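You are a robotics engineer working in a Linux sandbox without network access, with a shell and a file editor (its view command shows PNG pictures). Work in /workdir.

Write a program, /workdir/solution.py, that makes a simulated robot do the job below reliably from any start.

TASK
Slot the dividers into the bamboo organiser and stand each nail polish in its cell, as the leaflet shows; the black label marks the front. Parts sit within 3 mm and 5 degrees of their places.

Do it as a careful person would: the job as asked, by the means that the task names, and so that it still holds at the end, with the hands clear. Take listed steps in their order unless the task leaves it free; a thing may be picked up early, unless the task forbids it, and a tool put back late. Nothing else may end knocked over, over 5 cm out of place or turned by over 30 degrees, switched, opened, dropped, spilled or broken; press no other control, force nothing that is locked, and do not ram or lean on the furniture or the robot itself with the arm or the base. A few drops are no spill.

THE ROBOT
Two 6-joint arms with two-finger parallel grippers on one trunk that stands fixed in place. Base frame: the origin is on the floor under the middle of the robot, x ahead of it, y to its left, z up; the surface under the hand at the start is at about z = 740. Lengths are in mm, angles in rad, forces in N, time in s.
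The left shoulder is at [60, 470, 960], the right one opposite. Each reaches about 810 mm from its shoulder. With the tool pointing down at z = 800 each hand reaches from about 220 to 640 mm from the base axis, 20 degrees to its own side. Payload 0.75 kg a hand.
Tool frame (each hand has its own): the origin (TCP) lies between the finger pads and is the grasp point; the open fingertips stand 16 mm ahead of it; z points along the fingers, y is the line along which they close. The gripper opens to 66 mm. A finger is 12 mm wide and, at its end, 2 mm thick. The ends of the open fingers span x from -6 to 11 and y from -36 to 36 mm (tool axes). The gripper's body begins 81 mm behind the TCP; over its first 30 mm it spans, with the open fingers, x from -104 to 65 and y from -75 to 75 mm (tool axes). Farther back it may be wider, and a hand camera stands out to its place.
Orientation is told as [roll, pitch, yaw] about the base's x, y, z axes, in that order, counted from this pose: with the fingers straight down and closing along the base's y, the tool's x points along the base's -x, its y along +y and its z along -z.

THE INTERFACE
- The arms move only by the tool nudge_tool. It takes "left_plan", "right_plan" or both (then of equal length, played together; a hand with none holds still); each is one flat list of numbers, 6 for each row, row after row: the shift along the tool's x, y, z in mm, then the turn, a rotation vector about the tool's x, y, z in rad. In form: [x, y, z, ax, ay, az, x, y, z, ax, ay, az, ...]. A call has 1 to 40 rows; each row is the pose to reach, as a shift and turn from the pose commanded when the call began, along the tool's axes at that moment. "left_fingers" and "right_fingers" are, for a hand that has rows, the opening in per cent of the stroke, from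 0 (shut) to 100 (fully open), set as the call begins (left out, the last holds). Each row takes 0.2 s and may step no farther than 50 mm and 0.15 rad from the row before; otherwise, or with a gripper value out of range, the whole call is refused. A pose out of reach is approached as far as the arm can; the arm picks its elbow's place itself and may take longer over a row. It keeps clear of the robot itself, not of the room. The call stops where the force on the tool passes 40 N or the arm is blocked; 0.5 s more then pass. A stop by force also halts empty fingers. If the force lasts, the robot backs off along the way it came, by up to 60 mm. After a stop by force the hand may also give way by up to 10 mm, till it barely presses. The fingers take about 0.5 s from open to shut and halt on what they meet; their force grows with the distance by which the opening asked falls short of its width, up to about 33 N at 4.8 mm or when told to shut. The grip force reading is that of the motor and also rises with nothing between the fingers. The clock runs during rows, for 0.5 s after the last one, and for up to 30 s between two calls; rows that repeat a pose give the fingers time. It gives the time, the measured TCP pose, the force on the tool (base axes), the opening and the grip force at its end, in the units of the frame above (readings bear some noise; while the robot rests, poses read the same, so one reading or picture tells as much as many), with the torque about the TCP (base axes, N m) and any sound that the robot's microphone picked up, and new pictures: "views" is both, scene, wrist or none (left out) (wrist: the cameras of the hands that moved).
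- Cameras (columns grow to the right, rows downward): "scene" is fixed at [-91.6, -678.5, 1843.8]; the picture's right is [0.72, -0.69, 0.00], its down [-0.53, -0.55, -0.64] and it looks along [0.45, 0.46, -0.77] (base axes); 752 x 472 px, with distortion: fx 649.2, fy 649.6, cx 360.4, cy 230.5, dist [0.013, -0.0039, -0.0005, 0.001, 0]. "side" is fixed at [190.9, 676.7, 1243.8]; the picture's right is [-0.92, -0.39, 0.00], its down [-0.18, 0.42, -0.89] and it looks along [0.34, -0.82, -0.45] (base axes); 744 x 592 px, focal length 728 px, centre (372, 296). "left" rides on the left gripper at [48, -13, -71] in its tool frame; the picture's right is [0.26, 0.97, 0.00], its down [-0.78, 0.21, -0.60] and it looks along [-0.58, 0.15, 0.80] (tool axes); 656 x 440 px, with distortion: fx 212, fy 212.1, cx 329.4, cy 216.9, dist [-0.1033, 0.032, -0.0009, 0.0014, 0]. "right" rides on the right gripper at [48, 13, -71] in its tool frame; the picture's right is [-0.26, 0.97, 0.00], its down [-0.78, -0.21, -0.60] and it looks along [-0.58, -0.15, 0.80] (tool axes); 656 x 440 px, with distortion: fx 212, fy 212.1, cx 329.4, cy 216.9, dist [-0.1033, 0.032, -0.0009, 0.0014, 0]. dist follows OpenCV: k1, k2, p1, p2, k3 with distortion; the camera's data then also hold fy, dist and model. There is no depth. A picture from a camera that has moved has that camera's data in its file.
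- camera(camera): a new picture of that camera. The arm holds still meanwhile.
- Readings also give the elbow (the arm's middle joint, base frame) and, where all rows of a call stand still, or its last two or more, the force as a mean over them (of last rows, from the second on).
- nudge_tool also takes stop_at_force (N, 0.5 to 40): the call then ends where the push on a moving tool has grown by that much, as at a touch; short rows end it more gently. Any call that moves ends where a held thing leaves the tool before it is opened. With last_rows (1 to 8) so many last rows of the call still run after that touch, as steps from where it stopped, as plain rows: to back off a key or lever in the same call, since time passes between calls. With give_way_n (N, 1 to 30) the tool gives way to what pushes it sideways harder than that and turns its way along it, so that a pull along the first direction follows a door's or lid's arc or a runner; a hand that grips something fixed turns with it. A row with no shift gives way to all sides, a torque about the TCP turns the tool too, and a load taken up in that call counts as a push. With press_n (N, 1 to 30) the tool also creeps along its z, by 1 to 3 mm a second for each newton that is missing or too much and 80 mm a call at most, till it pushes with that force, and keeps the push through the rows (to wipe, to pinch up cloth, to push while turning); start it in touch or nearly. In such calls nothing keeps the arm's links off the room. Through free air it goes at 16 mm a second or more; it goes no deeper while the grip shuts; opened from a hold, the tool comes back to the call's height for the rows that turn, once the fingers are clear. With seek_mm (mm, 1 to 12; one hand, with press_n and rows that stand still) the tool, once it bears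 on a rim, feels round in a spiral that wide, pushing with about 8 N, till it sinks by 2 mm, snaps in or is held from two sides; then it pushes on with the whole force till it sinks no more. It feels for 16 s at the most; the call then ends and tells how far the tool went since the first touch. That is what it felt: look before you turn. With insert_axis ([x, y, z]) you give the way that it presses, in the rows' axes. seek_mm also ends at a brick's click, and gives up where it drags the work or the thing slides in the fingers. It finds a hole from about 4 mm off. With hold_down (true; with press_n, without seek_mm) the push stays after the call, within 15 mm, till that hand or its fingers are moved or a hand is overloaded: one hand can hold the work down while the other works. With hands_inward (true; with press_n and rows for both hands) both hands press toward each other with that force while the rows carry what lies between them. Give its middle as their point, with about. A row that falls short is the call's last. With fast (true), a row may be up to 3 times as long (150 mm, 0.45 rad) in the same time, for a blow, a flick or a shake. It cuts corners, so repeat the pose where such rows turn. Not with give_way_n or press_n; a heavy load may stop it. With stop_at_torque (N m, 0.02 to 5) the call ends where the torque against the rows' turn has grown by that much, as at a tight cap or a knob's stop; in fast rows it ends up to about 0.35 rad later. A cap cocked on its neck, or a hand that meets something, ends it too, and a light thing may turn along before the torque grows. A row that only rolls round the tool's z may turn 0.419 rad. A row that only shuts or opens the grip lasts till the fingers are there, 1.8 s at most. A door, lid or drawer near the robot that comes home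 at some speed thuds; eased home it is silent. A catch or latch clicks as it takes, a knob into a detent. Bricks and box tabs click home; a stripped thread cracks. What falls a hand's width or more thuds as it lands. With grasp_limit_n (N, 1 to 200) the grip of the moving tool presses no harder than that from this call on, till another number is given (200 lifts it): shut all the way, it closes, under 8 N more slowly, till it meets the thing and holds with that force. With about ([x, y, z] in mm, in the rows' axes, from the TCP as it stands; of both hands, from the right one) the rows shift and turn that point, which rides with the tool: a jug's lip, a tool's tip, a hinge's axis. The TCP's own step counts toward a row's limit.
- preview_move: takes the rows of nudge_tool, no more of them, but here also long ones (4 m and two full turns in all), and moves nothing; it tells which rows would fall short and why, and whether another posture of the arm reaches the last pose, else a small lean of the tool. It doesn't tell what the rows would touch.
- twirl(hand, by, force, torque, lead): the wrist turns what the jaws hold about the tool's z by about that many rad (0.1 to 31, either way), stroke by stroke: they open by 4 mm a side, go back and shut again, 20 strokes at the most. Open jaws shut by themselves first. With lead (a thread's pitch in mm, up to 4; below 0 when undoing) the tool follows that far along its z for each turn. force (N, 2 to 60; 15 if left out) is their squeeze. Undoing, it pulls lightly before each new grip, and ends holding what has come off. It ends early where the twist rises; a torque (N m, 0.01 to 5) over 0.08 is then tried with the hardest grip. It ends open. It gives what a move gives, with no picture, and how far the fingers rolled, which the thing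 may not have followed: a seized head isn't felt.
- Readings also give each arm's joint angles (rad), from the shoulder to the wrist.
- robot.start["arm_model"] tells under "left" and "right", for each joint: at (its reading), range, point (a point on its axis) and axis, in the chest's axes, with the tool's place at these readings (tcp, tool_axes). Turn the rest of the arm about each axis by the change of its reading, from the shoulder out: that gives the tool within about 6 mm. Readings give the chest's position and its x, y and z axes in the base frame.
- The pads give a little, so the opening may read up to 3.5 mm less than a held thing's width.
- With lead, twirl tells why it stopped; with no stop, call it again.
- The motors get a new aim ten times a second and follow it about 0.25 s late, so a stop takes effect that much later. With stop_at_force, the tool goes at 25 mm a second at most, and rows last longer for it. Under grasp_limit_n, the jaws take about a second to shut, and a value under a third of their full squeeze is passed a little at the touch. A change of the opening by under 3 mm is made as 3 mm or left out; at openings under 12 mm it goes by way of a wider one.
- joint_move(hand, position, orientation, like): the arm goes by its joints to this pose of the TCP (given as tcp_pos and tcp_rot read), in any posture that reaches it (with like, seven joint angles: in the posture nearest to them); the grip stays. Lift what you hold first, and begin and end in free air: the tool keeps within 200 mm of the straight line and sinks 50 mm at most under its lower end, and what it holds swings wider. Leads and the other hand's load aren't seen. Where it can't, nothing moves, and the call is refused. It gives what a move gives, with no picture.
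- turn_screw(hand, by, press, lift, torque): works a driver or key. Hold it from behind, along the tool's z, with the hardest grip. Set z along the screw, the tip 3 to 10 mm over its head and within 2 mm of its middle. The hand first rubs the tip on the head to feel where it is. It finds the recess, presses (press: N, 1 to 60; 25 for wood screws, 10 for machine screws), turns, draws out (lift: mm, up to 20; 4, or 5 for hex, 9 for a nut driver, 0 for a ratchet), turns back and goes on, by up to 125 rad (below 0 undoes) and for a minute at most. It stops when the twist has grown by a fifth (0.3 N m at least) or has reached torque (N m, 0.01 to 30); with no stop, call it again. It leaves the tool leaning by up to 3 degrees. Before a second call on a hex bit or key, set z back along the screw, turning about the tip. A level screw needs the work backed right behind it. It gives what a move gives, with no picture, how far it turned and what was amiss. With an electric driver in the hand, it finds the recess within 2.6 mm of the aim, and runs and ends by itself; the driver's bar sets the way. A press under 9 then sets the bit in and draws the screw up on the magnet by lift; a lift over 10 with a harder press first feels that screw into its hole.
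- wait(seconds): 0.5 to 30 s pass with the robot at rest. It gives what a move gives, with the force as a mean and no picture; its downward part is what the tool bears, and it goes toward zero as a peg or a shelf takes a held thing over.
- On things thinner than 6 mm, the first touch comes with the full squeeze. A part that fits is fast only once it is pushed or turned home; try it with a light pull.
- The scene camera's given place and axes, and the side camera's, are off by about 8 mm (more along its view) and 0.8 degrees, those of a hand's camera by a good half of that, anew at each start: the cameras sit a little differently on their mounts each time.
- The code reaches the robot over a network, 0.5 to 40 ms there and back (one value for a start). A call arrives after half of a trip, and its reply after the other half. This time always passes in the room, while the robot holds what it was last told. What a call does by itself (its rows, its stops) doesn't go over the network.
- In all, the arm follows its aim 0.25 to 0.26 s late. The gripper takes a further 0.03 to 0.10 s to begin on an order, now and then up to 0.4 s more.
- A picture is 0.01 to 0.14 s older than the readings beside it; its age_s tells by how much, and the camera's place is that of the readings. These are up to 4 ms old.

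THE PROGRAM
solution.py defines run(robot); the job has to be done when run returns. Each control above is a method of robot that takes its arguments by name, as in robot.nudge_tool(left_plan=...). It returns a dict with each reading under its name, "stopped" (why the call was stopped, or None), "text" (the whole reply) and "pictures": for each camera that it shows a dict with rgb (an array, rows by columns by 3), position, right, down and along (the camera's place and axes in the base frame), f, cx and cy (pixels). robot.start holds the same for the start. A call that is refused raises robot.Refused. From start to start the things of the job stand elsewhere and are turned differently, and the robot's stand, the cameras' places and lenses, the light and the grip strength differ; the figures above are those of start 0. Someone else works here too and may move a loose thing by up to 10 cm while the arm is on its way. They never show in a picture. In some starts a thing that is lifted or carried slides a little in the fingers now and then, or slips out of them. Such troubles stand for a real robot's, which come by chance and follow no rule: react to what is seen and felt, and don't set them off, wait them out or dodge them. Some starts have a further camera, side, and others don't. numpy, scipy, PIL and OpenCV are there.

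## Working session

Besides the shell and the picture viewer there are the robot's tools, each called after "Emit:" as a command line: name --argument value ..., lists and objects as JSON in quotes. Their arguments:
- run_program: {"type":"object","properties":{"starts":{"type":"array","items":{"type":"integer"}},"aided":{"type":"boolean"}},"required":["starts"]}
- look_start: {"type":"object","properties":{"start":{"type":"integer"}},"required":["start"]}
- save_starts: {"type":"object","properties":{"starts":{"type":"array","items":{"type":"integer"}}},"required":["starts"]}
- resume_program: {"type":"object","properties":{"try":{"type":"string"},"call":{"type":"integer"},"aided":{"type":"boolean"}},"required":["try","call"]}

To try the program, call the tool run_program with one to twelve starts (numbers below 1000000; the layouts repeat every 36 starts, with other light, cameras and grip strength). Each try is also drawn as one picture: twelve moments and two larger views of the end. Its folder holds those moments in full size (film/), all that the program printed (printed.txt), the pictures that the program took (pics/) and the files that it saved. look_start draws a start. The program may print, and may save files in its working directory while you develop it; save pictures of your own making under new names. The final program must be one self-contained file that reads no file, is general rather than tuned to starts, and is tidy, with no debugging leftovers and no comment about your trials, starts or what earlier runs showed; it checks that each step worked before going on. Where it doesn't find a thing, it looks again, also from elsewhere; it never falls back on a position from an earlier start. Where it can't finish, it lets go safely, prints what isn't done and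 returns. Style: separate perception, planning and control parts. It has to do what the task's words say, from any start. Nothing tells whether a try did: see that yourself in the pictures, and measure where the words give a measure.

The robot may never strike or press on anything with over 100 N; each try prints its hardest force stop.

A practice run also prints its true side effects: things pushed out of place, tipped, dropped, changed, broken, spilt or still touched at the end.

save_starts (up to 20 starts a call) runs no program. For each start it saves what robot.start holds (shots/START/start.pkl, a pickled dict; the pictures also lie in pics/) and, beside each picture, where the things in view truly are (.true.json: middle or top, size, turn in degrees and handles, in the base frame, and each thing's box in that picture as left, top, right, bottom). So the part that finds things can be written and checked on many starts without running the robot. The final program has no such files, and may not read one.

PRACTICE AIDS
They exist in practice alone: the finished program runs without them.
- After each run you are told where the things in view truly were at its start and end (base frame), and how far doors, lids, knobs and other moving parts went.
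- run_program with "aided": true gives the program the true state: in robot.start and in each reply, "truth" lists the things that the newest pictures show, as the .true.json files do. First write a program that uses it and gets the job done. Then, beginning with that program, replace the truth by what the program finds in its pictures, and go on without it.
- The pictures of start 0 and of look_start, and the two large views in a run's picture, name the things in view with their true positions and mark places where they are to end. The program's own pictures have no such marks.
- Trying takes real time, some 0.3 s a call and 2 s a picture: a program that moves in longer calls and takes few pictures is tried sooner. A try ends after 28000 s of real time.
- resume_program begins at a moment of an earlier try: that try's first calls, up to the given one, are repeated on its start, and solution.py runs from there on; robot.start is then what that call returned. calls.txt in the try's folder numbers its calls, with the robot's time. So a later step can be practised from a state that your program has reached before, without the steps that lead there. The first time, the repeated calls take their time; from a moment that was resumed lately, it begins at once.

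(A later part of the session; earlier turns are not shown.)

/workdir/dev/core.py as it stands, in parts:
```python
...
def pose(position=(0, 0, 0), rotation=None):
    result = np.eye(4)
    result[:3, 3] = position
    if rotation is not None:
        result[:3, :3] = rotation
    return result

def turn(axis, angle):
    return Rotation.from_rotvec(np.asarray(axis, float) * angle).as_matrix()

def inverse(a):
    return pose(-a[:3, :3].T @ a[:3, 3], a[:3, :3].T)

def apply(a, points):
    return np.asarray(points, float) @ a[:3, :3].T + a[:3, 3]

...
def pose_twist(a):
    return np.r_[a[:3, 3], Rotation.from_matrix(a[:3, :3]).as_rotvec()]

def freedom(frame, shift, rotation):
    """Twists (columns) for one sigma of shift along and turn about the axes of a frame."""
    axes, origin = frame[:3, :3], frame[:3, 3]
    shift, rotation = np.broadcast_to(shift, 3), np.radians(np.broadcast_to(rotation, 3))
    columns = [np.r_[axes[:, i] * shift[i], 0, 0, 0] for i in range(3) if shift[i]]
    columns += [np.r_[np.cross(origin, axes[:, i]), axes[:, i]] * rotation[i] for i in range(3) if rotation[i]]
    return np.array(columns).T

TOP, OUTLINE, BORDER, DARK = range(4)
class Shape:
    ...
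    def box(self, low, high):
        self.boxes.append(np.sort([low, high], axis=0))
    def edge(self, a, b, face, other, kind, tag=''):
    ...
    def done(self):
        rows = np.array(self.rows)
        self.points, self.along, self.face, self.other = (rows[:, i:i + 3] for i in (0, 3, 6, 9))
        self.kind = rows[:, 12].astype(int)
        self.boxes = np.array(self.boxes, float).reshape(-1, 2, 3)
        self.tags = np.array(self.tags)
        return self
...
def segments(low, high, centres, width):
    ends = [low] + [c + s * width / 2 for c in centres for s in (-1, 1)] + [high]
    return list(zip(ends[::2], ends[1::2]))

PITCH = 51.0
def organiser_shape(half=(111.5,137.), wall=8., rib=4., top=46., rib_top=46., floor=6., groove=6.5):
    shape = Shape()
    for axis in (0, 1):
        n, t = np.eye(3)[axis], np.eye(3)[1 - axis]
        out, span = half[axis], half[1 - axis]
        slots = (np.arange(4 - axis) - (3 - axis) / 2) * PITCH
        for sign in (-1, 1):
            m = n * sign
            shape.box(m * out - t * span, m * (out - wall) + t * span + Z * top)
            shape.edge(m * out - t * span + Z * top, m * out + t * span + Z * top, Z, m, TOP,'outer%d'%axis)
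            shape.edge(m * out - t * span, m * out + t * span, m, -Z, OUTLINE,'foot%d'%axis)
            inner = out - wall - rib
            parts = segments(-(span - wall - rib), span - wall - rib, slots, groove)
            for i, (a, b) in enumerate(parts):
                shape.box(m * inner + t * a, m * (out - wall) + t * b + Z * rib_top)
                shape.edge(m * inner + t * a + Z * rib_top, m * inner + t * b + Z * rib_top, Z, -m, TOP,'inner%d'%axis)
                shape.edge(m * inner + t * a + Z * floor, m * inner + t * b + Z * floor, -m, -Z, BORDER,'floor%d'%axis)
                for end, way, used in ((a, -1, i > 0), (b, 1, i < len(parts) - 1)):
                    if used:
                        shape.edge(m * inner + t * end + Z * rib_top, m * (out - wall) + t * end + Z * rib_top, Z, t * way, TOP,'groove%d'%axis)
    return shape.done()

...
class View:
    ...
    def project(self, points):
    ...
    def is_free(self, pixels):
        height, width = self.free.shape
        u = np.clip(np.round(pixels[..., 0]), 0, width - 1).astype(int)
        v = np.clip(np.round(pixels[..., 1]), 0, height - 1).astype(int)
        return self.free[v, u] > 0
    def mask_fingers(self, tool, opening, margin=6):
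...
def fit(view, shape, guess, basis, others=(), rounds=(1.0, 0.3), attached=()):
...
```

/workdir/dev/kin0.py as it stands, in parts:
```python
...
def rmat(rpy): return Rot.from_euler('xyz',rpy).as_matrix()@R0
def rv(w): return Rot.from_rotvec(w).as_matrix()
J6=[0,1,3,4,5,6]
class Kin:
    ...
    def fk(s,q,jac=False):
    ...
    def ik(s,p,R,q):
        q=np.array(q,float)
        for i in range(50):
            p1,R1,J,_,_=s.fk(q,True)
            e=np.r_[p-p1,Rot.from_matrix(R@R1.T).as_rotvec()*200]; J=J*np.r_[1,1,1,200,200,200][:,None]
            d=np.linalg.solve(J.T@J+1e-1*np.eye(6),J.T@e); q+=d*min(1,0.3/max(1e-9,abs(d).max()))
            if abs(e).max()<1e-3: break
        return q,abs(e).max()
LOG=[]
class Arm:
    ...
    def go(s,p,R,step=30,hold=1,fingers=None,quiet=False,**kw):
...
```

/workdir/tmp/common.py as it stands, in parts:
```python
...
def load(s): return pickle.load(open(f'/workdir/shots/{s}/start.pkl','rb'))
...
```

View /workdir/tmp/a.png

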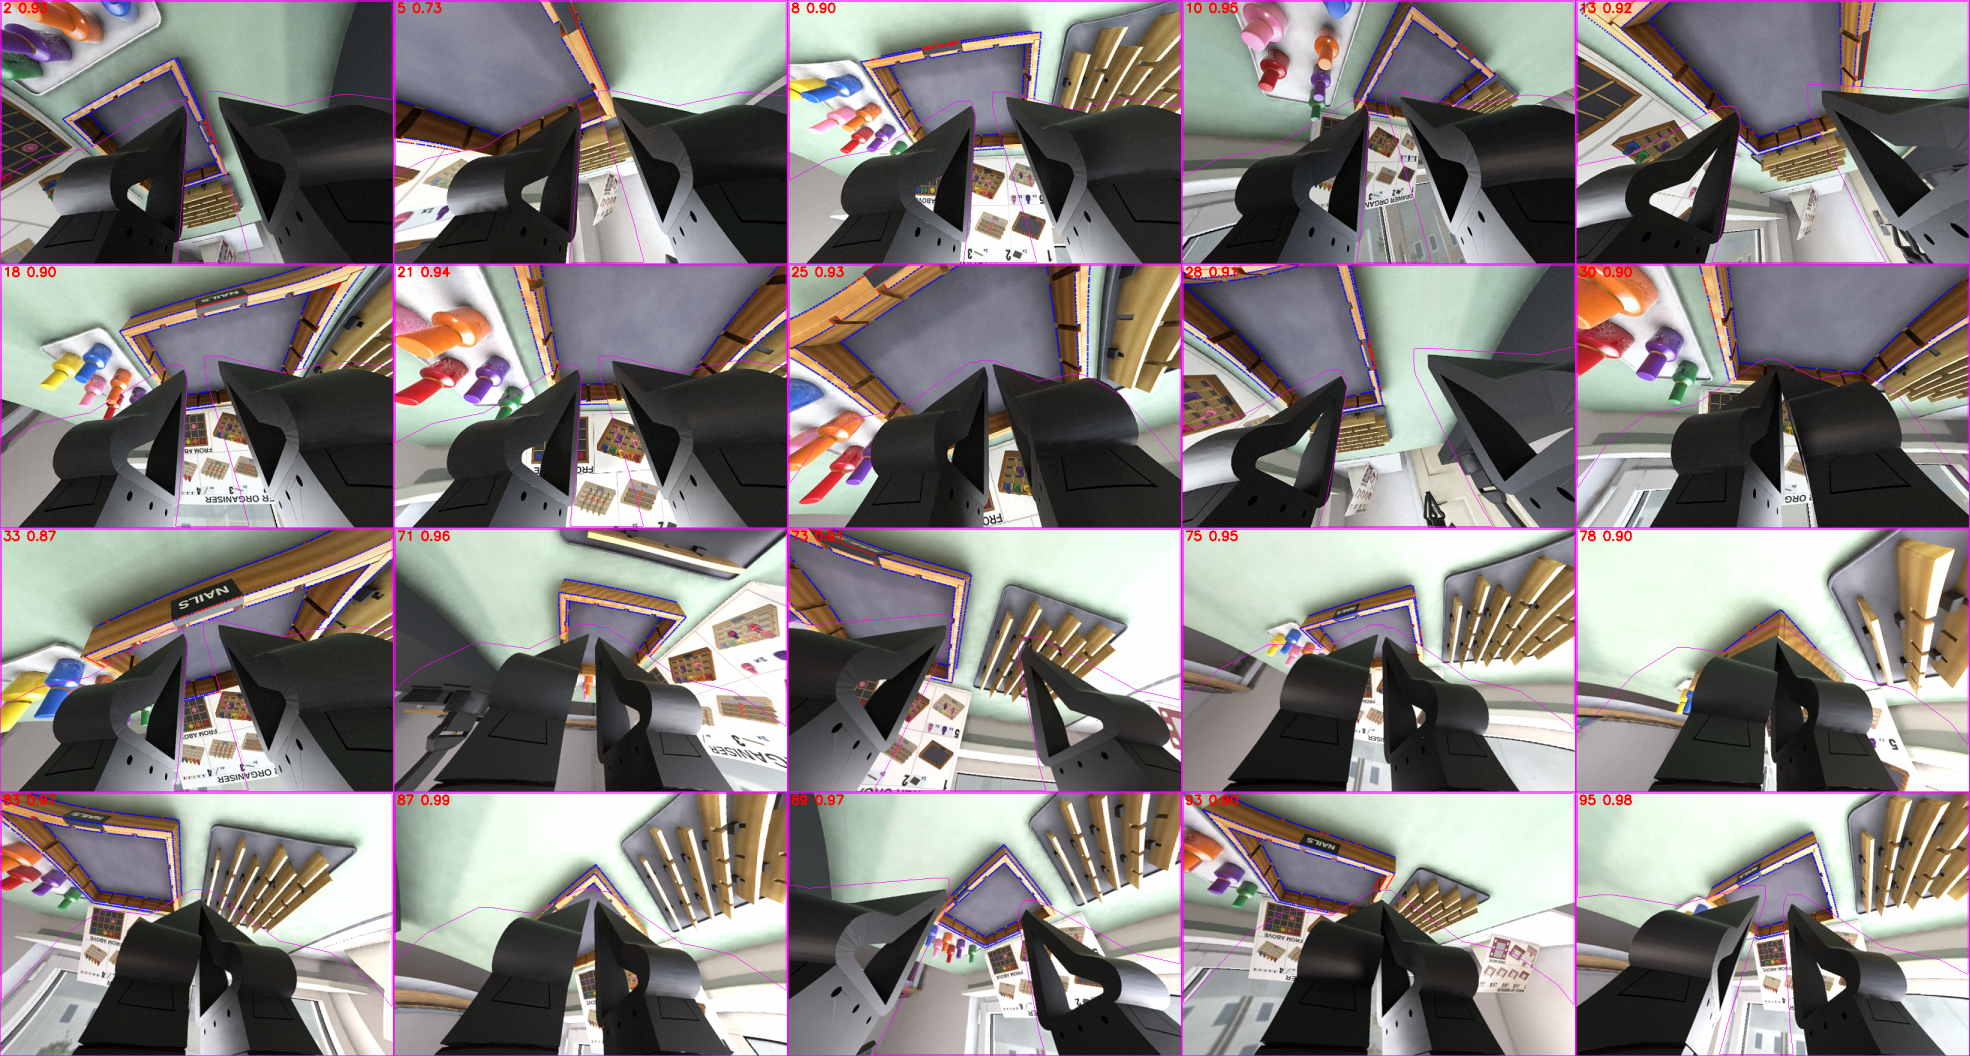

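```bash
cd /workdir; cat > tmp/t2.py <<'EOF'
import sys,time; sys.path.insert(0,'dev')
from core import *
import pickle
from kin0 import rmat
np.set_printoptions(precision=2,suppress=True,linewidth=200)
res=pickle.load(open('tmp/fits.pkl','rb'))
logs={s:pickle.load(open(f'runs/004_start{s}/log.pkl','rb')) for s in (0,30,4,11)}
P=dict(half=(111.5,137.), wall=8., rib=4., top=46., rib_top=46., floor=6., groove=6.5)
for it in range(3):
    ORG=organiser_shape(**P)
    names=['outer_z','inner_n','inner_z','floor_z','groove_w','foot_z','half0','bias_top','bias_sil','bias_border','bias_foot']
    H=np.eye(len(names))*1e-3; g=np.zeros(len(names)); out=[]; rms=[]
    for s,i,side,share,count,T in res:
        if share<0.7 or count<150: continue
        o=logs[s][1][i][3]; v=View(o['pictures'][side]); tool=pose(o[side+'_tcp_pos'],rmat(o[side+'_tcp_rot'])); tc=inverse(v.told)@tool
        v.mask_fingers(tc,o[side+'_gripper_width'],14)
        f=fit(v,ORG,T,freedom(tc,20,10),rounds=())
        S=f.samples; ix=S.index; tag=ORG.tags[ix]; sl=S.jacobian[:,:3]@f.pose[:3,:3]
        st=lambda n: np.char.startswith(tag,n)
        eye=inverse(f.pose)[:3,3]; plain=((eye-ORG.points[ix])*ORG.other[ix]).sum(1)>0; top=ORG.kind[ix]==TOP
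        A=np.stack([st('outer')*sl[:,2], st('inner')*(sl*ORG.other[ix]).sum(1)+st('floor')*(sl*ORG.face[ix]).sum(1), (st('inner')|st('groove'))*sl[:,2], st('floor')*sl[:,2],
           -st('groove')*(sl*ORG.other[ix]).sum(1)/2, 0*sl[:,2], np.char.endswith(tag,'0')*~st('groove')*sl[:,0]*np.sign(ORG.points[ix,0]), top&plain, top&~plain, st('floor'), st('foot')],1).astype(float)
        w=f.weight; J=S.jacobian; r=f.residual
        N=np.linalg.inv(J.T@(J*w[:,None])+1e-6*np.eye(6)); B=J.T@(A*w[:,None])
        H+=A.T@(A*w[:,None])-B.T@N@B; g+=A.T@(w*r)-B.T@N@(J.T@(w*r))
        out.append((s,i,side,f.share,f.count,f.pose,f.covariance)); rms.append(np.sqrt(np.mean(r[f.good]**2)))
    d=np.linalg.solve(H,g); print(dict(zip(names,d.round(2))),np.mean(rms))
    P['top']+=d[0]; P['rib']+=d[1]; P['rib_top']+=d[2]; P['floor']+=d[3]; P['groove']+=d[4]
    print({k:np.round(v,2) for k,v in P.items()})
pickle.dump(out,open('tmp/fits2.pkl','wb'))
EOF
python3 tmp/t2.py | sed 's/np.float64//g'
cat > tmp/t3.py <<'EOF'
import sys,time; sys.path.insert(0,'dev')
from core import *
import pickle
from kin0 import rmat,Kin,J6
np.set_printoptions(precision=1,suppress=True,linewidth=200)
res=pickle.load(open('tmp/fits2.pkl','rb'))
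for s,oy in ((0,-140),(30,60),(4,-40),(11,10)):
    st,L=pickle.load(open(f'runs/004_start{s}/log.pkl','rb')); W=pose((540,oy,740))
    for side in('right','left'):
        k=Kin(st,side); A=[];b=[]; 
        for s1,i,sd,share,count,T,cov in res:
            if s1!=s or sd!=side: continue
            o=L[i][3]; v=View(o['pictures'][side]); tool=pose(o[side+'_tcp_pos'],rmat(o[side+'_tcp_rot'])); tc=inverse(v.told)@tool
            tt=W@inverse(T)@tc; e=np.r_[tt[:3,3]-tool[:3,3],pose_twist(tt@inverse(tool))[3:]]
            q=np.array(o[side+'_joint angles'])[J6]; p,R,J,Ax,Pt=k.fk(q,True)
            qp=np.array(L[i-1][3][side+'_joint angles'])[J6]
            # gravity torques
            ms=[(0.8,(Pt[1]+Pt[2])/2,2),(0.8,(Pt[2]+Pt[4])/2,3),(0.9,Pt[4]+R[:,2]*90,6)]
            tau=np.array([sum(m*9.81e-3*np.cross(c-Pt[j],[0,0,-1])@Ax[j] for m,c,n in ms if j<n) for j in range(6)])
            M=np.vstack([R,np.zeros((3,3))]); Mr=np.vstack([np.cross(R.T,R@[-48,0,71]).T,R])
            A.append(np.hstack([J*1e-3,M,Mr*1e-3,J[:,1:5]*tau[1:5]*1e-3,J*np.sign(q-qp)*1e-3])); b.append(e)
        A=np.array(A); b=np.array(b); w=np.r_[1,1,1,200,200,200]
        for name,cols in (('off+mount',12),('+sag',16),('+play',22)):
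            sig=np.r_[[30]*6,[4]*3,[8]*3,[10]*4,[8]*6][:cols]
            Aw=(A[:,:,:cols]*w[None,:,None]).reshape(-1,cols); bw=(b*w).ravel()
            x=np.linalg.solve(Aw.T@Aw+np.diag(1/sig**2.),Aw.T@bw); r=(b-A[:,:,:cols]@x)
            print(s,side,name,'rms',np.r_[r[:,:3].std(0),np.degrees(r[:,3:].std(0))],*( [x[:6],x[6:9],x[9:12],x[12:16],x[16:]] if cols==22 else []))
EOF
python3 tmp/t3.py
```

```text
Traceback (most recent call last):
  File "/workdir/tmp/t2.py", line 22, in <module>
    -st('groove')*(sl*ORG.other[ix]).sum(1)/2, 0*sl[:,2], np.char.endswith(tag,'0')*~st('groove')*sl[:,0]*np.sign(ORG.points[ix,0]), top&plain, top&~plain, st('floor'), st('foot')],1).astype(float)
    ^^^^^^^^^^^^^
TypeError: The numpy boolean negative, the `-` operator, is not supported, use the `~` operator or the logical_not function instead.
Traceback (most recent call last):
  File "/workdir/tmp/t3.py", line 6, in <module>
    res=pickle.load(open('tmp/fits2.pkl','rb'))
                    ~~~~^^^^^^^^^^^^^^^^^^^^^^
FileNotFoundError: [Errno 2] No such file or directory: 'tmp/fits2.pkl'
```

```bash
cd /workdir; sed -i "s/ -st('groove')\*/ -1.0*st('groove')*/" tmp/t2.py; python3 tmp/t2.py | sed 's/np.float64//g'; python3 tmp/t3.py
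```

```text
{'outer_z': (-0.96), 'inner_n': (-0.16), 'inner_z': (-0.96), 'floor_z': (-0.88), 'groove_w': (0.34), 'foot_z': (0.0), 'half0': (-0.04), 'bias_top': (-0.06), 'bias_sil': (-0.0), 'bias_border': (0.05), 'bias_foot': (-0.19)} 0.2940384064423535
{'half': array([111.5, 137. ]), 'wall': (8.0), 'rib': (3.84), 'top': (45.04), 'rib_top': (45.04), 'floor': (5.12), 'groove': (6.84)}
{'outer_z': (-0.66), 'inner_n': (-0.14), 'inner_z': (-0.65), 'floor_z': (-0.63), 'groove_w': (0.56), 'foot_z': (0.0), 'half0': (-0.06), 'bias_top': (-0.08), 'bias_sil': (-0.06), 'bias_border': (0.05), 'bias_foot': (-0.26)} 0.2672721767360504
{'half': array([111.5, 137. ]), 'wall': (8.0), 'rib': (3.7), 'top': (44.38), 'rib_top': (44.39), 'floor': (4.49), 'groove': (7.41)}
{'outer_z': (-0.28), 'inner_n': (-0.1), 'inner_z': (-0.26), 'floor_z': (-0.27), 'groove_w': (0.4), 'foot_z': (0.0), 'half0': (-0.08), 'bias_top': (-0.09), 'bias_sil': (-0.09), 'bias_border': (0.04), 'bias_foot': (-0.28)} 0.25953182485113174
{'half': array([111.5, 137. ]), 'wall': (8.0), 'rib': (3.6), 'top': (44.1), 'rib_top': (44.12), 'floor': (4.22), 'groove': (7.81)}
0 right off+mount rms [0.7 0.6 0.5 0.2 0.1 0.1]
0 right +sag rms [0.7 0.6 0.5 0.2 0.1 0.1]
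0 right +play rms [0.7 0.6 0.4 0.2 0.1 0.1] [-21.9   0.    7.7  49.4   7.8 -30.5] [-0.6 -5.7  2. ] [-7.3 -9.8 -1.1] [-0.1 -1.4 -0.   6.8] [0.5 0.4 0.6 0.1 0.7 0.8]
0 left off+mount rms [0.5 0.5 0.9 0.1 0.1 0.1]
0 left +sag rms [0.5 0.5 0.8 0.1 0.1 0.1]
0 left +play rms [0.5 0.5 0.8 0.1 0.1 0.1] [ 22.5  23.7 -10.9 -70.7  21.6 -38.9] [ 2.9  0.  -6. ] [-3.8  4.6  2.8] [-0.4 -2.8  0.7  1.8] [ 0.1 -0.5 -0.3  0.2  0.  -0.9]
30 right off+mount rms [0.5 1.1 0.8 0.5 0.1 0.1]
30 right +sag rms [0.5 1.1 0.8 0.5 0.1 0.1]
30 right +play rms [0.5 1.1 0.8 0.4 0.1 0.1] [ 0.7  4.8  1.4 -5.8 14.5 -5.6] [-2.4 -1.9  6.7] [-11.8  -2.2  -0. ] [ 0.5 -3.8  1.9  5. ] [-1.7 -0.2 -0.9 -2.1 -1.4 -0.9]
30 left off+mount rms [0.6 0.7 0.8 0.2 0.1 0.1]
30 left +sag rms [0.6 0.6 0.6 0.2 0.1 0.1]
30 left +play rms [0.6 0.6 0.6 0.2 0.1 0.1] [-4.1 18.7 -6.3  0.1 20.6 37.7] [ -1.9   1.2 -15.5] [ 1.7  0.4 -2.9] [-1.  -1.6  0.1  2.1] [-0.4  0.  -0.4  0.6 -0.3 -0.5]
4 right off+mount rms [0.6 1.  0.8 0.2 0.1 0.1]
4 right +sag rms [0.5 1.  0.5 0.2 0.1 0.1]
4 right +play rms [0.5 0.9 0.4 0.2 0.2 0.1] [-16.9  19.4   6.3  25.6  26.1 -82.8] [ 3.6 -0.9 -1.2] [ 2.3 -1.  -5.7] [-1.  -4.  -2.9  0.5] [-0.9  0.3 -0.4  0.1 -0.9 -0.1]
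4 left off+mount rms [0.6 0.5 0.7 0.2 0.2 0.1]
4 left +sag rms [0.6 0.5 0.7 0.2 0.2 0.1]
4 left +play rms [0.6 0.5 0.7 0.1 0.2 0.1] [ 13.7  -0.5  11.5 -38.1 -17.5  -6.7] [ 4.4  0.8 -0.9] [-8.9 -7.2  0.3] [ 0.3 -1.3 -2.1  4.8] [ 0.2 -0.5  0.7  0.6  0.9  0.8]
11 right off+mount rms [1.7 1.4 1.5 0.3 0.4 0.2]
11 right +sag rms [1.7 1.4 1.4 0.4 0.3 0.2]
11 right +play rms [1.7 1.3 1.4 0.3 0.3 0.2] [-23.3  14.5  -3.2  47.8  18.6  10.4] [ 3.7  4.2 -5. ] [ 0.4 -3.  -0.1] [-1.  -0.   0.4  6. ] [-0.5 -0.5 -0.6 -0.5 -0.8  0.1]
11 left off+mount rms [0.6 0.6 0.8 0.2 0.2 0.1]
11 left +sag rms [0.5 0.7 0.7 0.2 0.2 0.1]
11 left +play rms [0.5 0.6 0.7 0.2 0.2 0.1] [-0.1 -8.6 -2.3  0.1 -2.3 51.2] [-4.9  1.   6.2] [-7.3  1.2 -3.8] [0.9 1.5 3.4 0.6] [ 0.1 -0.1  0.2  0.3  0.3  0.5]
```

```bash
cd /workdir; cat > tmp/t4.py <<'EOF'
import sys,time; sys.path.insert(0,'dev')
from core import *
import pickle
from kin0 import rmat
res=pickle.load(open('tmp/fits2.pkl','rb'))
logs={s:pickle.load(open(f'runs/004_start{s}/log.pkl','rb')) for s in (0,30,4,11)}
cands=[]
for s,i,side,share,count,T,cov in res:
    eye=inverse(T)[:3,3]
    o=logs[s][1][i][3]; v=View(o['pictures'][side]); tool=pose(o[side+'_tcp_pos'],rmat(o[side+'_tcp_rot'])); tc=inverse(v.told)@tool
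    v.mask_fingers(tc,o[side+'_gripper_width'],8)
    for axis,inner in((0,99.5),(1,125)):
        for sg in(-1,1):
            m=np.eye(3)[axis]*sg; t=np.eye(3)[1-axis]
            for c in (np.arange(4-axis)-(3-axis)/2)*51:
                P=m*inner+t*c+Z*44; d=eye-P; dist=np.linalg.norm(d)
                if not v.is_free(v.project(apply(T,[P+t*10,P-t*10,P-Z*20]))).all(): continue
                cands.append((dist/max(1e-3,(-d@m)/dist)*(1+abs(d@t)/dist*2),dist/(d[2]/dist)*(1+abs(d@t)/dist*2),s,i,side,T,P,m,t))
rows=[]
for mode in (0,1):
    cands.sort(key=lambda c:c[mode]); ims=[]
    for c in cands[:6]:
        _,_,s,i,side,T,P,m,t=c; v=View(logs[s][1][i][3]['pictures'][side])
        a,b=np.meshgrid(np.arange(-12,12,1/12),np.arange(8,-42,-1/12) if mode==0 else np.arange(15,-8,-1/12))
        uv=v.project(apply(T,P+a[...,None]*t+b[...,None]*(Z if mode==0 else m))).astype(np.float32)
        im=cv2.remap(v.rgb,uv[...,0],uv[...,1],cv2.INTER_CUBIC); im=((im/im.max()).clip(0,1)**.7*255).astype(np.uint8)[:,:,::-1].copy()
        for x in (-3,3): 
            for y in range(0,im.shape[0],24): cv2.line(im,(144+x*12,y),(144+x*12,y+4),(255,0,0))
        ims.append(im)
    rows.append(np.hstack(ims))
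cv2.imwrite('tmp/a.png',np.vstack(rows))
EOF
python3 tmp/t4.py
```

```text
(no output)
```

View /workdir/tmp/a.png

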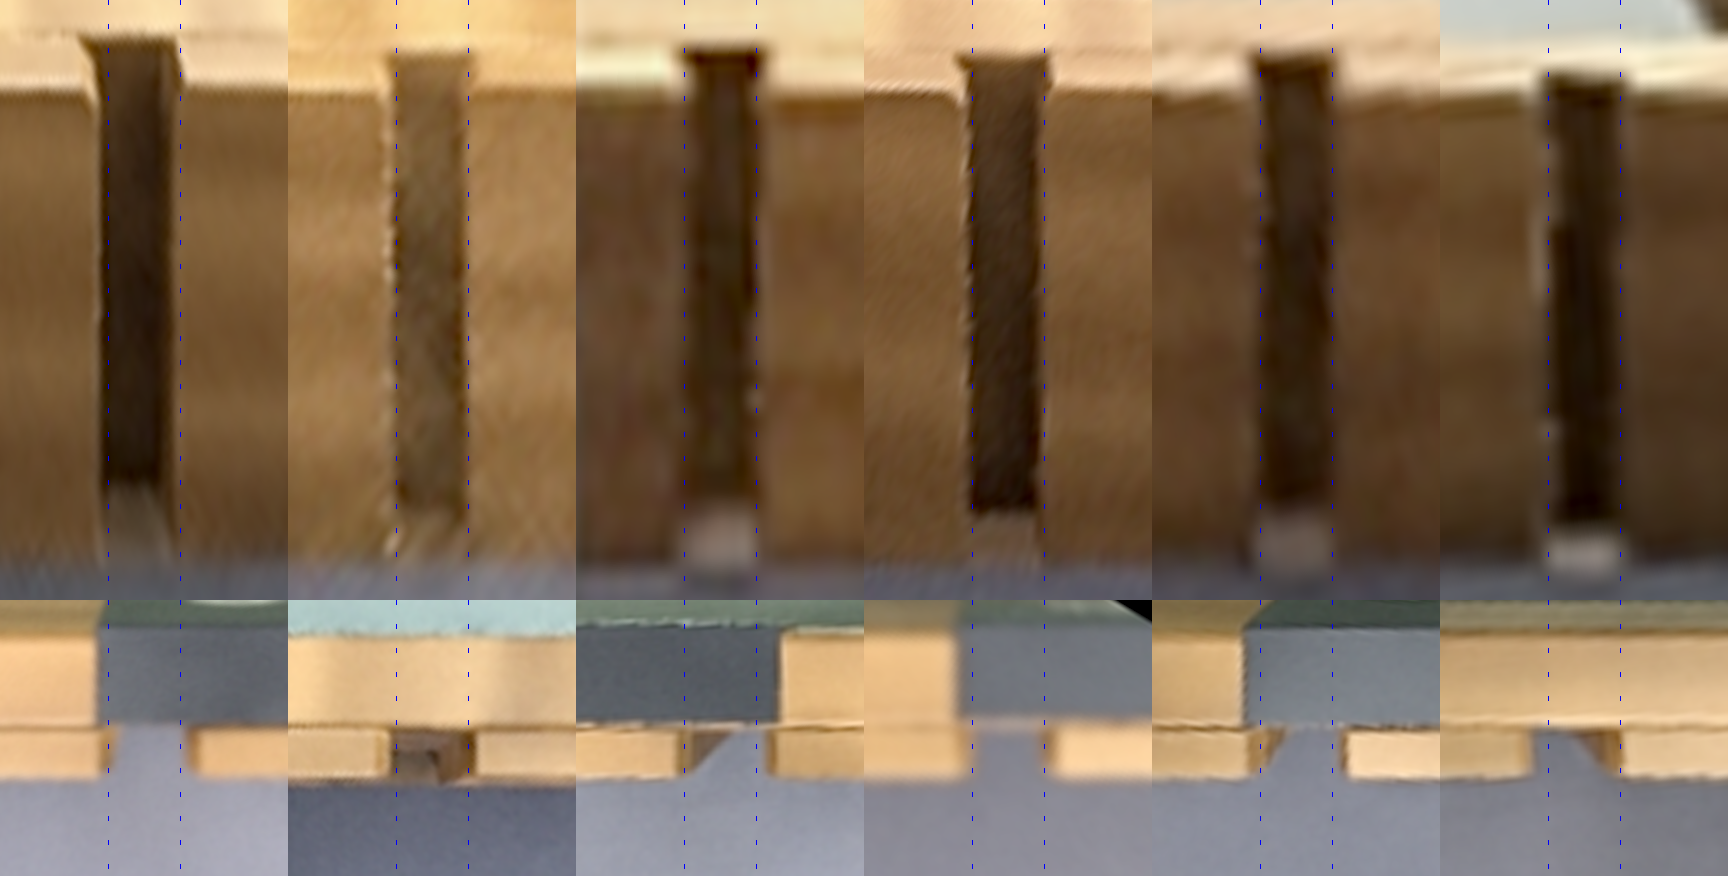

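```bash
cd /workdir; cat >> dev/core.py <<'EOF'

def divider_shape(long, mouth=8.0, notch=5.7, height=40., thick=5.):
    """origin: middle of the top edge; x along."""
    shape = Shape()
    half, t = (128.5 if long else 103.0), thick/2
    slots = (np.arange(4) - 1.5) * PITCH if long else (np.arange(3) - 1) * PITCH
    whole = [(-half, half)]
    for a, b in (segments(-half, half, slots, notch) if long else whole): shape.box((a, -t, -height/2), (b, t, 0))
    for a, b in (whole if long else segments(-half, half, slots, notch)): shape.box((a, -t, -height), (b, t, -height/2))
    for a, b in (segments(-half, half, slots, mouth) if long else whole):
        for s in (-1, 1):
            shape.edge((a, s * t, 0), (b, s * t, 0), Z, s * Y, TOP,'top')
        for end, s in ((a, -1), (b, 1)):
            shape.edge((end, -t, 0), (end, t, 0), Z, s * X, TOP,'topend' if abs(end)==half else 'mouth')
    for s in (-1, 1):
        for a, b in (whole if long else segments(-half, half, slots, mouth)):
            shape.edge((a, s * t, -height), (b, s * t, -height), s * Y, -Z, OUTLINE,'bottom')
        for e in (-1, 1):
            ends = (e * half, s * t, -height + 2), (e * half, s * t, 0)
            shape.edge(*ends, s * Y, e * X, OUTLINE,'end')
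            shape.edge(*ends, e * X, s * Y, OUTLINE,'end2')
    return shape.done()

def joined(parts):
    shape = Shape()
    for part, place in parts:
        r = place[:3, :3]
        shape.rows += list(np.c_[apply(place, part.points), part.along @ r.T, part.face @ r.T, part.other @ r.T, part.kind])
        shape.tags += list(part.tags)
        shape.boxes += [np.sort(apply(place, b), axis=0) for b in part.boxes]
    return shape.done()
EOF
sed -i 's/top=46., rib_top=46., floor=6., groove=6.5/top=44., rib_top=44., floor=4., groove=8.0/' dev/core.py
cat > tmp/t5.py <<'EOF'
import sys,time; sys.path.insert(0,'dev')
from core import *
import pickle
from kin0 import rmat
np.set_printoptions(precision=2,suppress=True,linewidth=200)
D={True:divider_shape(True),False:divider_shape(False)}
RACK=joined([(D[i%2==1],pose((0,(i-3)*33,45))) for i in range(7)])
res=pickle.load(open('tmp/fits2.pkl','rb'))
logs={s:pickle.load(open(f'runs/004_start{s}/log.pkl','rb')) for s in (0,30,4,11)}
W={0:((540,-140),(565,170,0)),30:((540,60),(561,358,-5)),4:((540,-40),(562,274,-5)),11:((540,10),(553,324,-2))}
c=[]
for s,i,side,share,count,T,cov in res:
    o=logs[s][1][i][3]; v=View(o['pictures'][side]); tool=pose(o[side+'_tcp_pos'],rmat(o[side+'_tcp_rot'])); tc=inverse(v.told)@tool
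    v.mask_fingers(tc,o[side+'_gripper_width'],12)
    G=T@inverse(pose((*W[s][0],740)))@pose((*W[s][1][:2],740),turn(Z,np.radians(W[s][1][2])))
    if side=='right': continue
    f=fit(v,RACK,G,freedom(G,2,1),rounds=(1,))
    if f.count>250:
        e=pose_twist(inverse(G)@f.pose); c.append((f.count,s,i,side,f,v)); 
        if f.count>500: print(s,i,f.count,round(f.share,2),e[:3],np.degrees(e[3:]))
c.sort(key=lambda a:-a[0])
ims=[]
for n,s,i,side,f,v in c[:7]:
    a,b=np.meshgrid(np.arange(-135,40,1/5),np.arange(50,0,-1/5))
    row=[]
    for k in (0,1):
        uv=v.project(apply(f.pose,np.stack([a,0*a+(k-3)*33-2.5,b],-1))).astype(np.float32)
        row.append(cv2.remap(v.rgb,uv[...,0],uv[...,1],cv2.INTER_CUBIC).clip(0,255).astype(np.uint8)[:,:,::-1])
    ims.append(np.hstack(row))
cv2.imwrite('tmp/a.png',np.vstack(ims[:5]))
EOF
python3 tmp/t5.py
```

```text
0 73 532 0.89 [-0.07  0.17 -1.55] [-0.02 -0.15  0.15]
0 75 781 0.89 [ 0.24  0.44 -1.49] [ 0.01 -0.07  0.24]
0 76 613 0.92 [-0.05  0.24 -0.85] [-0.05 -0.11  0.29]
0 83 609 0.87 [-1.27  0.95  0.11] [0.19 0.2  0.26]
0 89 671 0.91 [-0.43  0.37 -1.95] [0.09 0.03 0.36]
0 91 527 0.87 [-1.24  0.99  0.62] [0.23 0.   0.36]
0 94 665 0.91 [-0.07  0.61 -0.37] [ 0.05 -0.18  0.33]
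0 95 680 0.92 [ 0.17  0.61 -2.99] [-0.07  0.18  0.36]
0 96 822 0.91 [-0.48  0.91 -1.42] [0.23 0.1  0.38]
0 100 1006 0.9 [-0.5   0.62  0.13] [ 0.1  -0.35  0.32]
30 76 503 0.94 [-0.41  0.02 -0.72] [ 0.29 -0.16  0.06]
30 82 776 0.91 [0.93 0.71 1.2 ] [ 0.67 -0.03  0.02]
30 85 736 0.96 [ 0.37 -0.07 -1.52] [ 0.26 -0.07  0.05]
30 88 710 0.94 [ 0.14  0.28 -0.2 ] [ 0.32 -0.06  0.18]
30 92 955 0.92 [-0.4   0.12 -0.45] [ 0.14 -0.17  0.09]
30 99 918 0.92 [ 0.1  -0.04 -1.35] [0.07 0.2  0.19]
30 100 784 0.91 [ 0.25 -0.06 -3.97] [-0.14 -0.31  0.12]
4 80 1031 0.97 [-0.25  1.43 -0.73] [0.26 0.04 0.37]
4 85 517 0.91 [-0.13  0.76 -2.03] [-0.13  0.09  0.38]
4 88 603 0.92 [-0.49  0.73  0.36] [0.16 0.03 0.33]
4 91 724 0.94 [-1.07  1.16 -1.13] [0.07 0.17 0.41]
4 100 681 0.94 [ 0.2   1.27 -1.61] [ 0.08 -0.11  0.42]
4 103 528 0.96 [-0.06  0.87 -1.47] [ 0.06 -0.31  0.42]
4 108 890 0.91 [-1.06  0.74  0.2 ] [0.28 0.1  0.47]
4 110 823 0.92 [-0.15  1.25 -1.91] [ 0.15 -0.69  0.26]
4 113 570 0.96 [ 0.54  1.06 -3.48] [-0.11 -0.46  0.16]
4 116 629 0.91 [-0.68  0.45 -0.56] [0.13 0.11 0.24]
4 118 654 0.97 [-0.66  1.61  0.29] [0.46 0.24 0.43]
11 78 626 0.95 [-0.58  0.31 -0.56] [ 0.42 -0.3   0.22]
11 83 769 0.95 [-0.77  0.58 -1.98] [0.07 0.05 0.16]
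11 89 568 0.94 [-0.99 -0.06  3.91] [ 0.9  -0.38  0.28]
11 93 777 0.9 [-1.2  -0.52 -0.39] [0.07 0.23 0.12]
11 94 557 0.93 [-0.59 -0.02 -1.35] [-0.    0.12  0.14]
11 96 510 0.96 [-0.76  0.95  1.78] [ 0.53 -0.08  0.01]
11 97 545 0.91 [-0.81 -0.12 -0.61] [0.12 0.01 0.18]
11 98 682 0.93 [-1.25  0.18 -0.53] [0.15 0.19 0.12]
11 104 554 0.94 [-0.69 -0.3  -1.03] [0.06 0.08 0.16]
```

View /workdir/tmp/a.png

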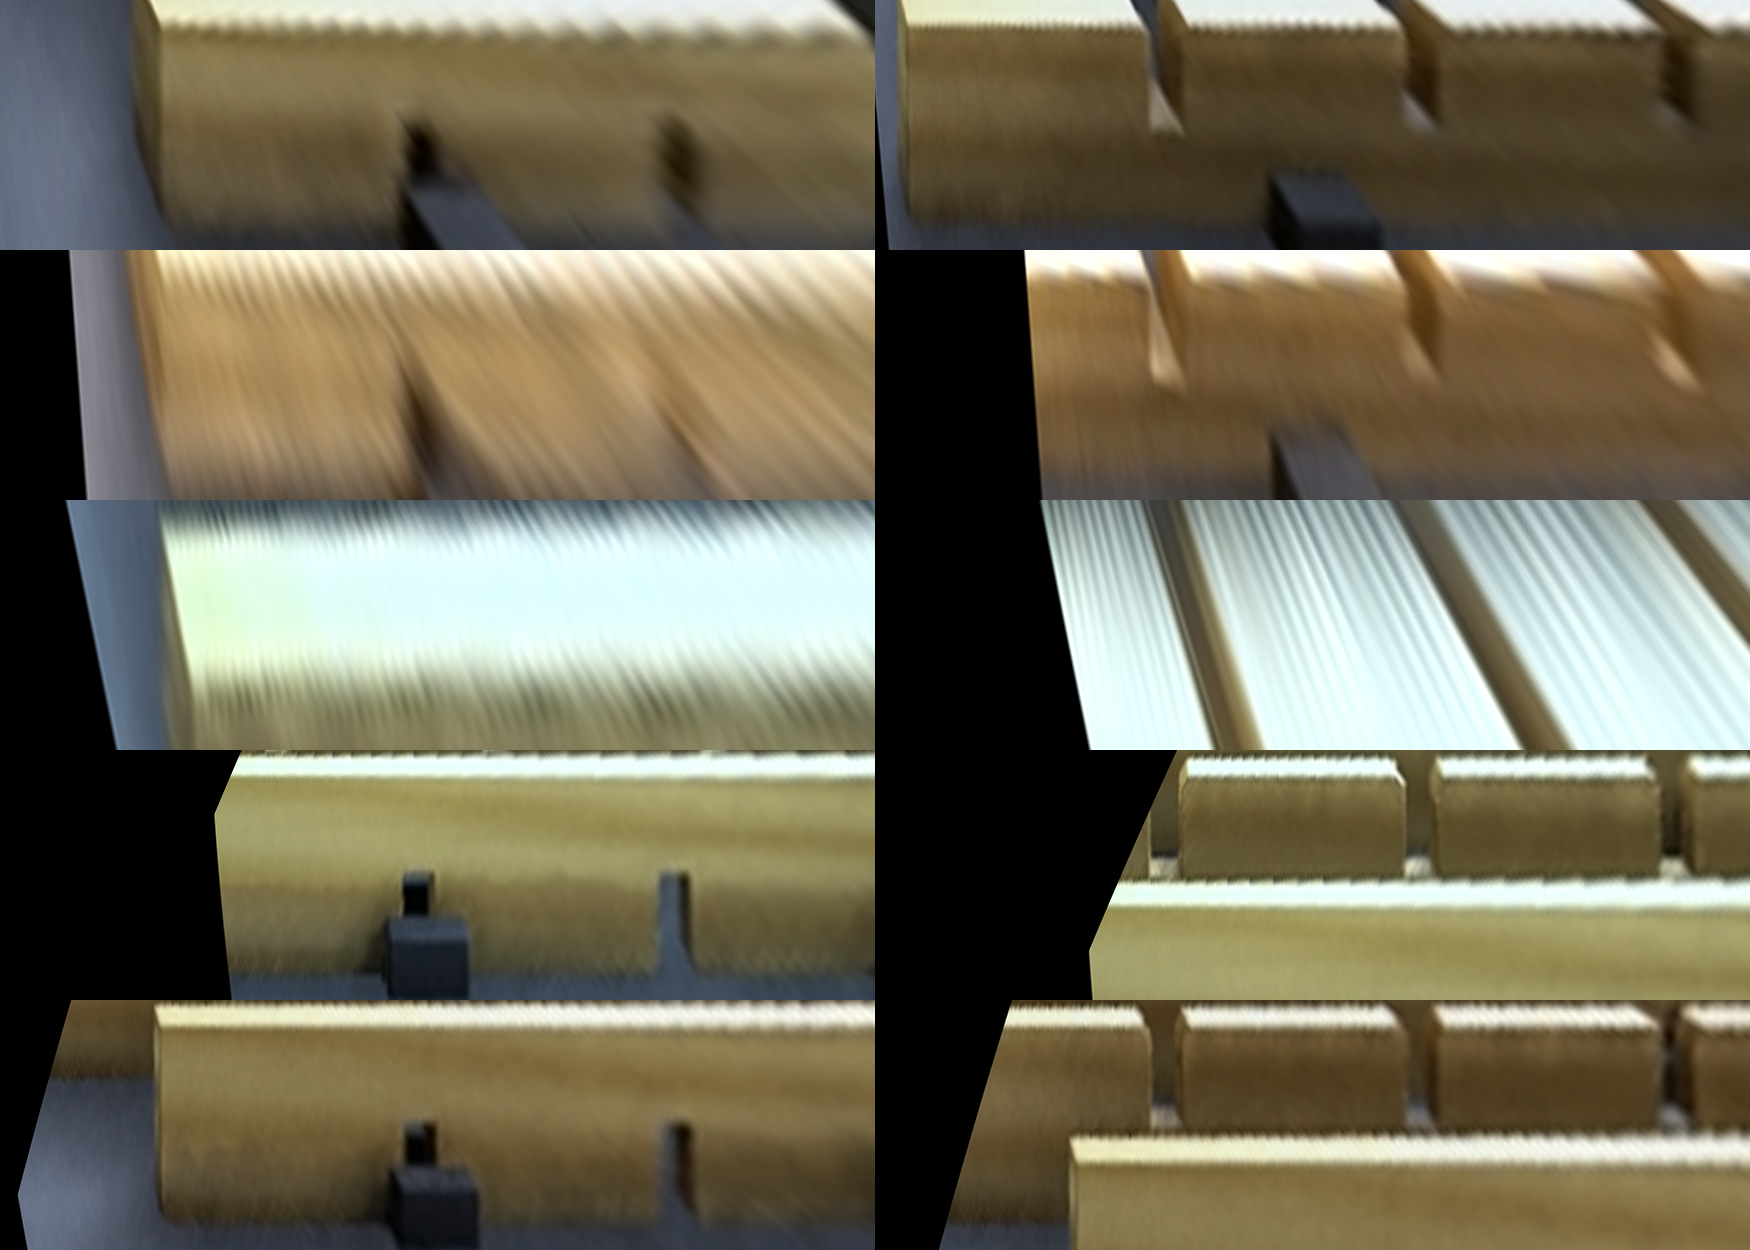

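```bash
cd /workdir
sed -i 's/top=44., rib_top=44., floor=4., groove=8.0/top=46., rib_top=46., floor=6., groove=8.0/; s/shape.edge(m \* out - t \* span, m \* out + t \* span, m, -Z/shape.edge(m * out - t * span + 2 * Z, m * out + t * span + 2 * Z, m, -Z/' dev/core.py
cat dev/kin0.py > solution.py; cat >> solution.py <<'EOF'
def run(robot):
    L=Arm(robot,'left')
    L.go([330,400,980],rmat([0,0,0]),quiet=True)
    R=rmat([0,0,-0.3]); p=np.array([340.,60,850])
    L.go(p,R,quiet=True,hold=3)
    def tag(n): LOG.append(('tag',n,None,None))
    tag('zero')
    for i in range(8): L.go(p,R,quiet=True,hold=0)
    tag('tiny')
    for i in range(8): L.go(p+[0.01*(i%2==0),0,0],R,quiet=True,hold=0)
    tag('x.3')
    for i in range(16): p=p+[0.3,0,0]; L.go(p,R,quiet=True,hold=0)
    tag('x-1')
    for i in range(12): p=p+[-1,0,0]; L.go(p,R,quiet=True,hold=3)
    tag('yaw')
    for i in range(12): R=rv([0,0,0.002])@R; L.go(p,R,quiet=True,hold=0)
    tag('down2')
    for i in range(16): p=p+[0,0,-2]; L.go(p,R,quiet=True,hold=0)
    tag('slow')
    for i in range(6): p=p+[0,0,-5]; L.go(p,R,quiet=True,hold=0,step=0.5)
    tag('up')
    for i in range(14): p=p+[0,0,3]; L.go(p,R,quiet=True,hold=0)
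    tag('sof')
    for i in range(6): p=p+[0,0,-8]; L.go(p,R,quiet=True,hold=0,step=2,stop_at_force=30)
    pickle.dump((dict(robot.start),LOG),open('log.pkl','wb'))
EOF
cat > tmp/fr2.py <<'EOF'
import sys; sys.path.insert(0,'dev')
from kin0 import *
st,L=pickle.load(open(sys.argv[1]+'/log.pkl','rb')); k=Kin(st,'left'); rows=[]; 
def flush():
    if not rows: return
    r=np.array(rows)
    for j,n in enumerate(['ex','ey','ez','q0','q1','q2','q3','q4','q5']):
        print(' ',n,' '.join(('%5.1f' if j<3 else '%5.0f')%v for v in r[:,j]))
    rows.clear()
for sd,p,R,o in L[2:]:
    if sd=='tag': flush(); print(p); continue
    q=np.array(o['left_joint angles'])[J6]; qc,e=k.ik(p,R,q)
    rows.append(np.r_[o['left_tcp_pos']-p,(q-qc)*1000])
flush()
EOF
```

```text
(no output)
```

Emit:
run_program --starts '[4]'

```text
start 4: the program ran to its end; ended at 99 s after 100 calls; force stops 0; side effects: none; picture: runs/005_start4/film.png
truly, at the start (base frame, mm): long divider middle [568.0, 340.0, 765.0], turned -5.0 degrees; long divider middle [562.0, 274.0, 765.0], turned -5.0 degrees; long divider middle [557.0, 209.0, 765.0], turned -5.0 degrees; short divider middle [571.0, 373.0, 765.0], turned -5.0 degrees; short divider middle [565.0, 307.0, 765.0], turned -5.0 degrees; short divider middle [560.0, 242.0, 765.0], turned -5.0 degrees; short divider middle [554.0, 176.0, 765.0], turned -5.0 degrees; nail polish bottle middle [592.0, -337.0, 784.0], turned -90.0 degrees; nail polish bottle middle [528.0, -263.0, 784.0], turned -90.0 degrees; nail polish bottle middle [464.0, -337.0, 784.0], turned -90.0 degrees; nail polish bottle middle [656.0, -263.0, 784.0], turned -90.0 degrees; nail polish bottle middle [464.0, -263.0, 784.0], turned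 -90.0 degrees; nail polish bottle middle [528.0, -337.0, 784.0], turned -90.0 degrees; nail polish bottle middle [592.0, -263.0, 784.0], turned -90.0 degrees; bamboo organiser middle [540.0, -40.0, 763.0], turned -90.0 degrees; white tray middle [560.0, -300.0, 745.0], turned -90.0 degrees
truly, at the end (base frame, mm): long divider middle [568.0, 340.0, 765.0], turned -5.0 degrees; long divider middle [562.0, 274.0, 765.0], turned -5.0 degrees; long divider middle [557.0, 209.0, 765.0], turned -5.0 degrees; short divider middle [571.0, 373.0, 765.0], turned -5.0 degrees; short divider middle [565.0, 307.0, 765.0], turned -5.0 degrees; short divider middle [560.0, 242.0, 765.0], turned -5.0 degrees; short divider middle [554.0, 176.0, 765.0], turned -5.0 degrees; nail polish bottle middle [592.0, -337.0, 784.0], turned -90.0 degrees; nail polish bottle middle [528.0, -263.0, 784.0], turned -90.0 degrees; nail polish bottle middle [464.0, -337.0, 784.0], turned -90.0 degrees; nail polish bottle middle [656.0, -263.0, 784.0], turned -90.0 degrees; nail polish bottle middle [464.0, -263.0, 784.0], turned -90.0 degrees; nail polish bottle middle [528.0, -337.0, 784.0], turned -90.0 degrees; nail polish bottle middle [592.0, -263.0, 784.0], turned -90.0 degrees; bamboo organiser middle [540.0, -40.0, 763.0], turned -90.0 degrees; divider tray middle [562.0, 274.0, 749.0], turned -95.0 degrees
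```

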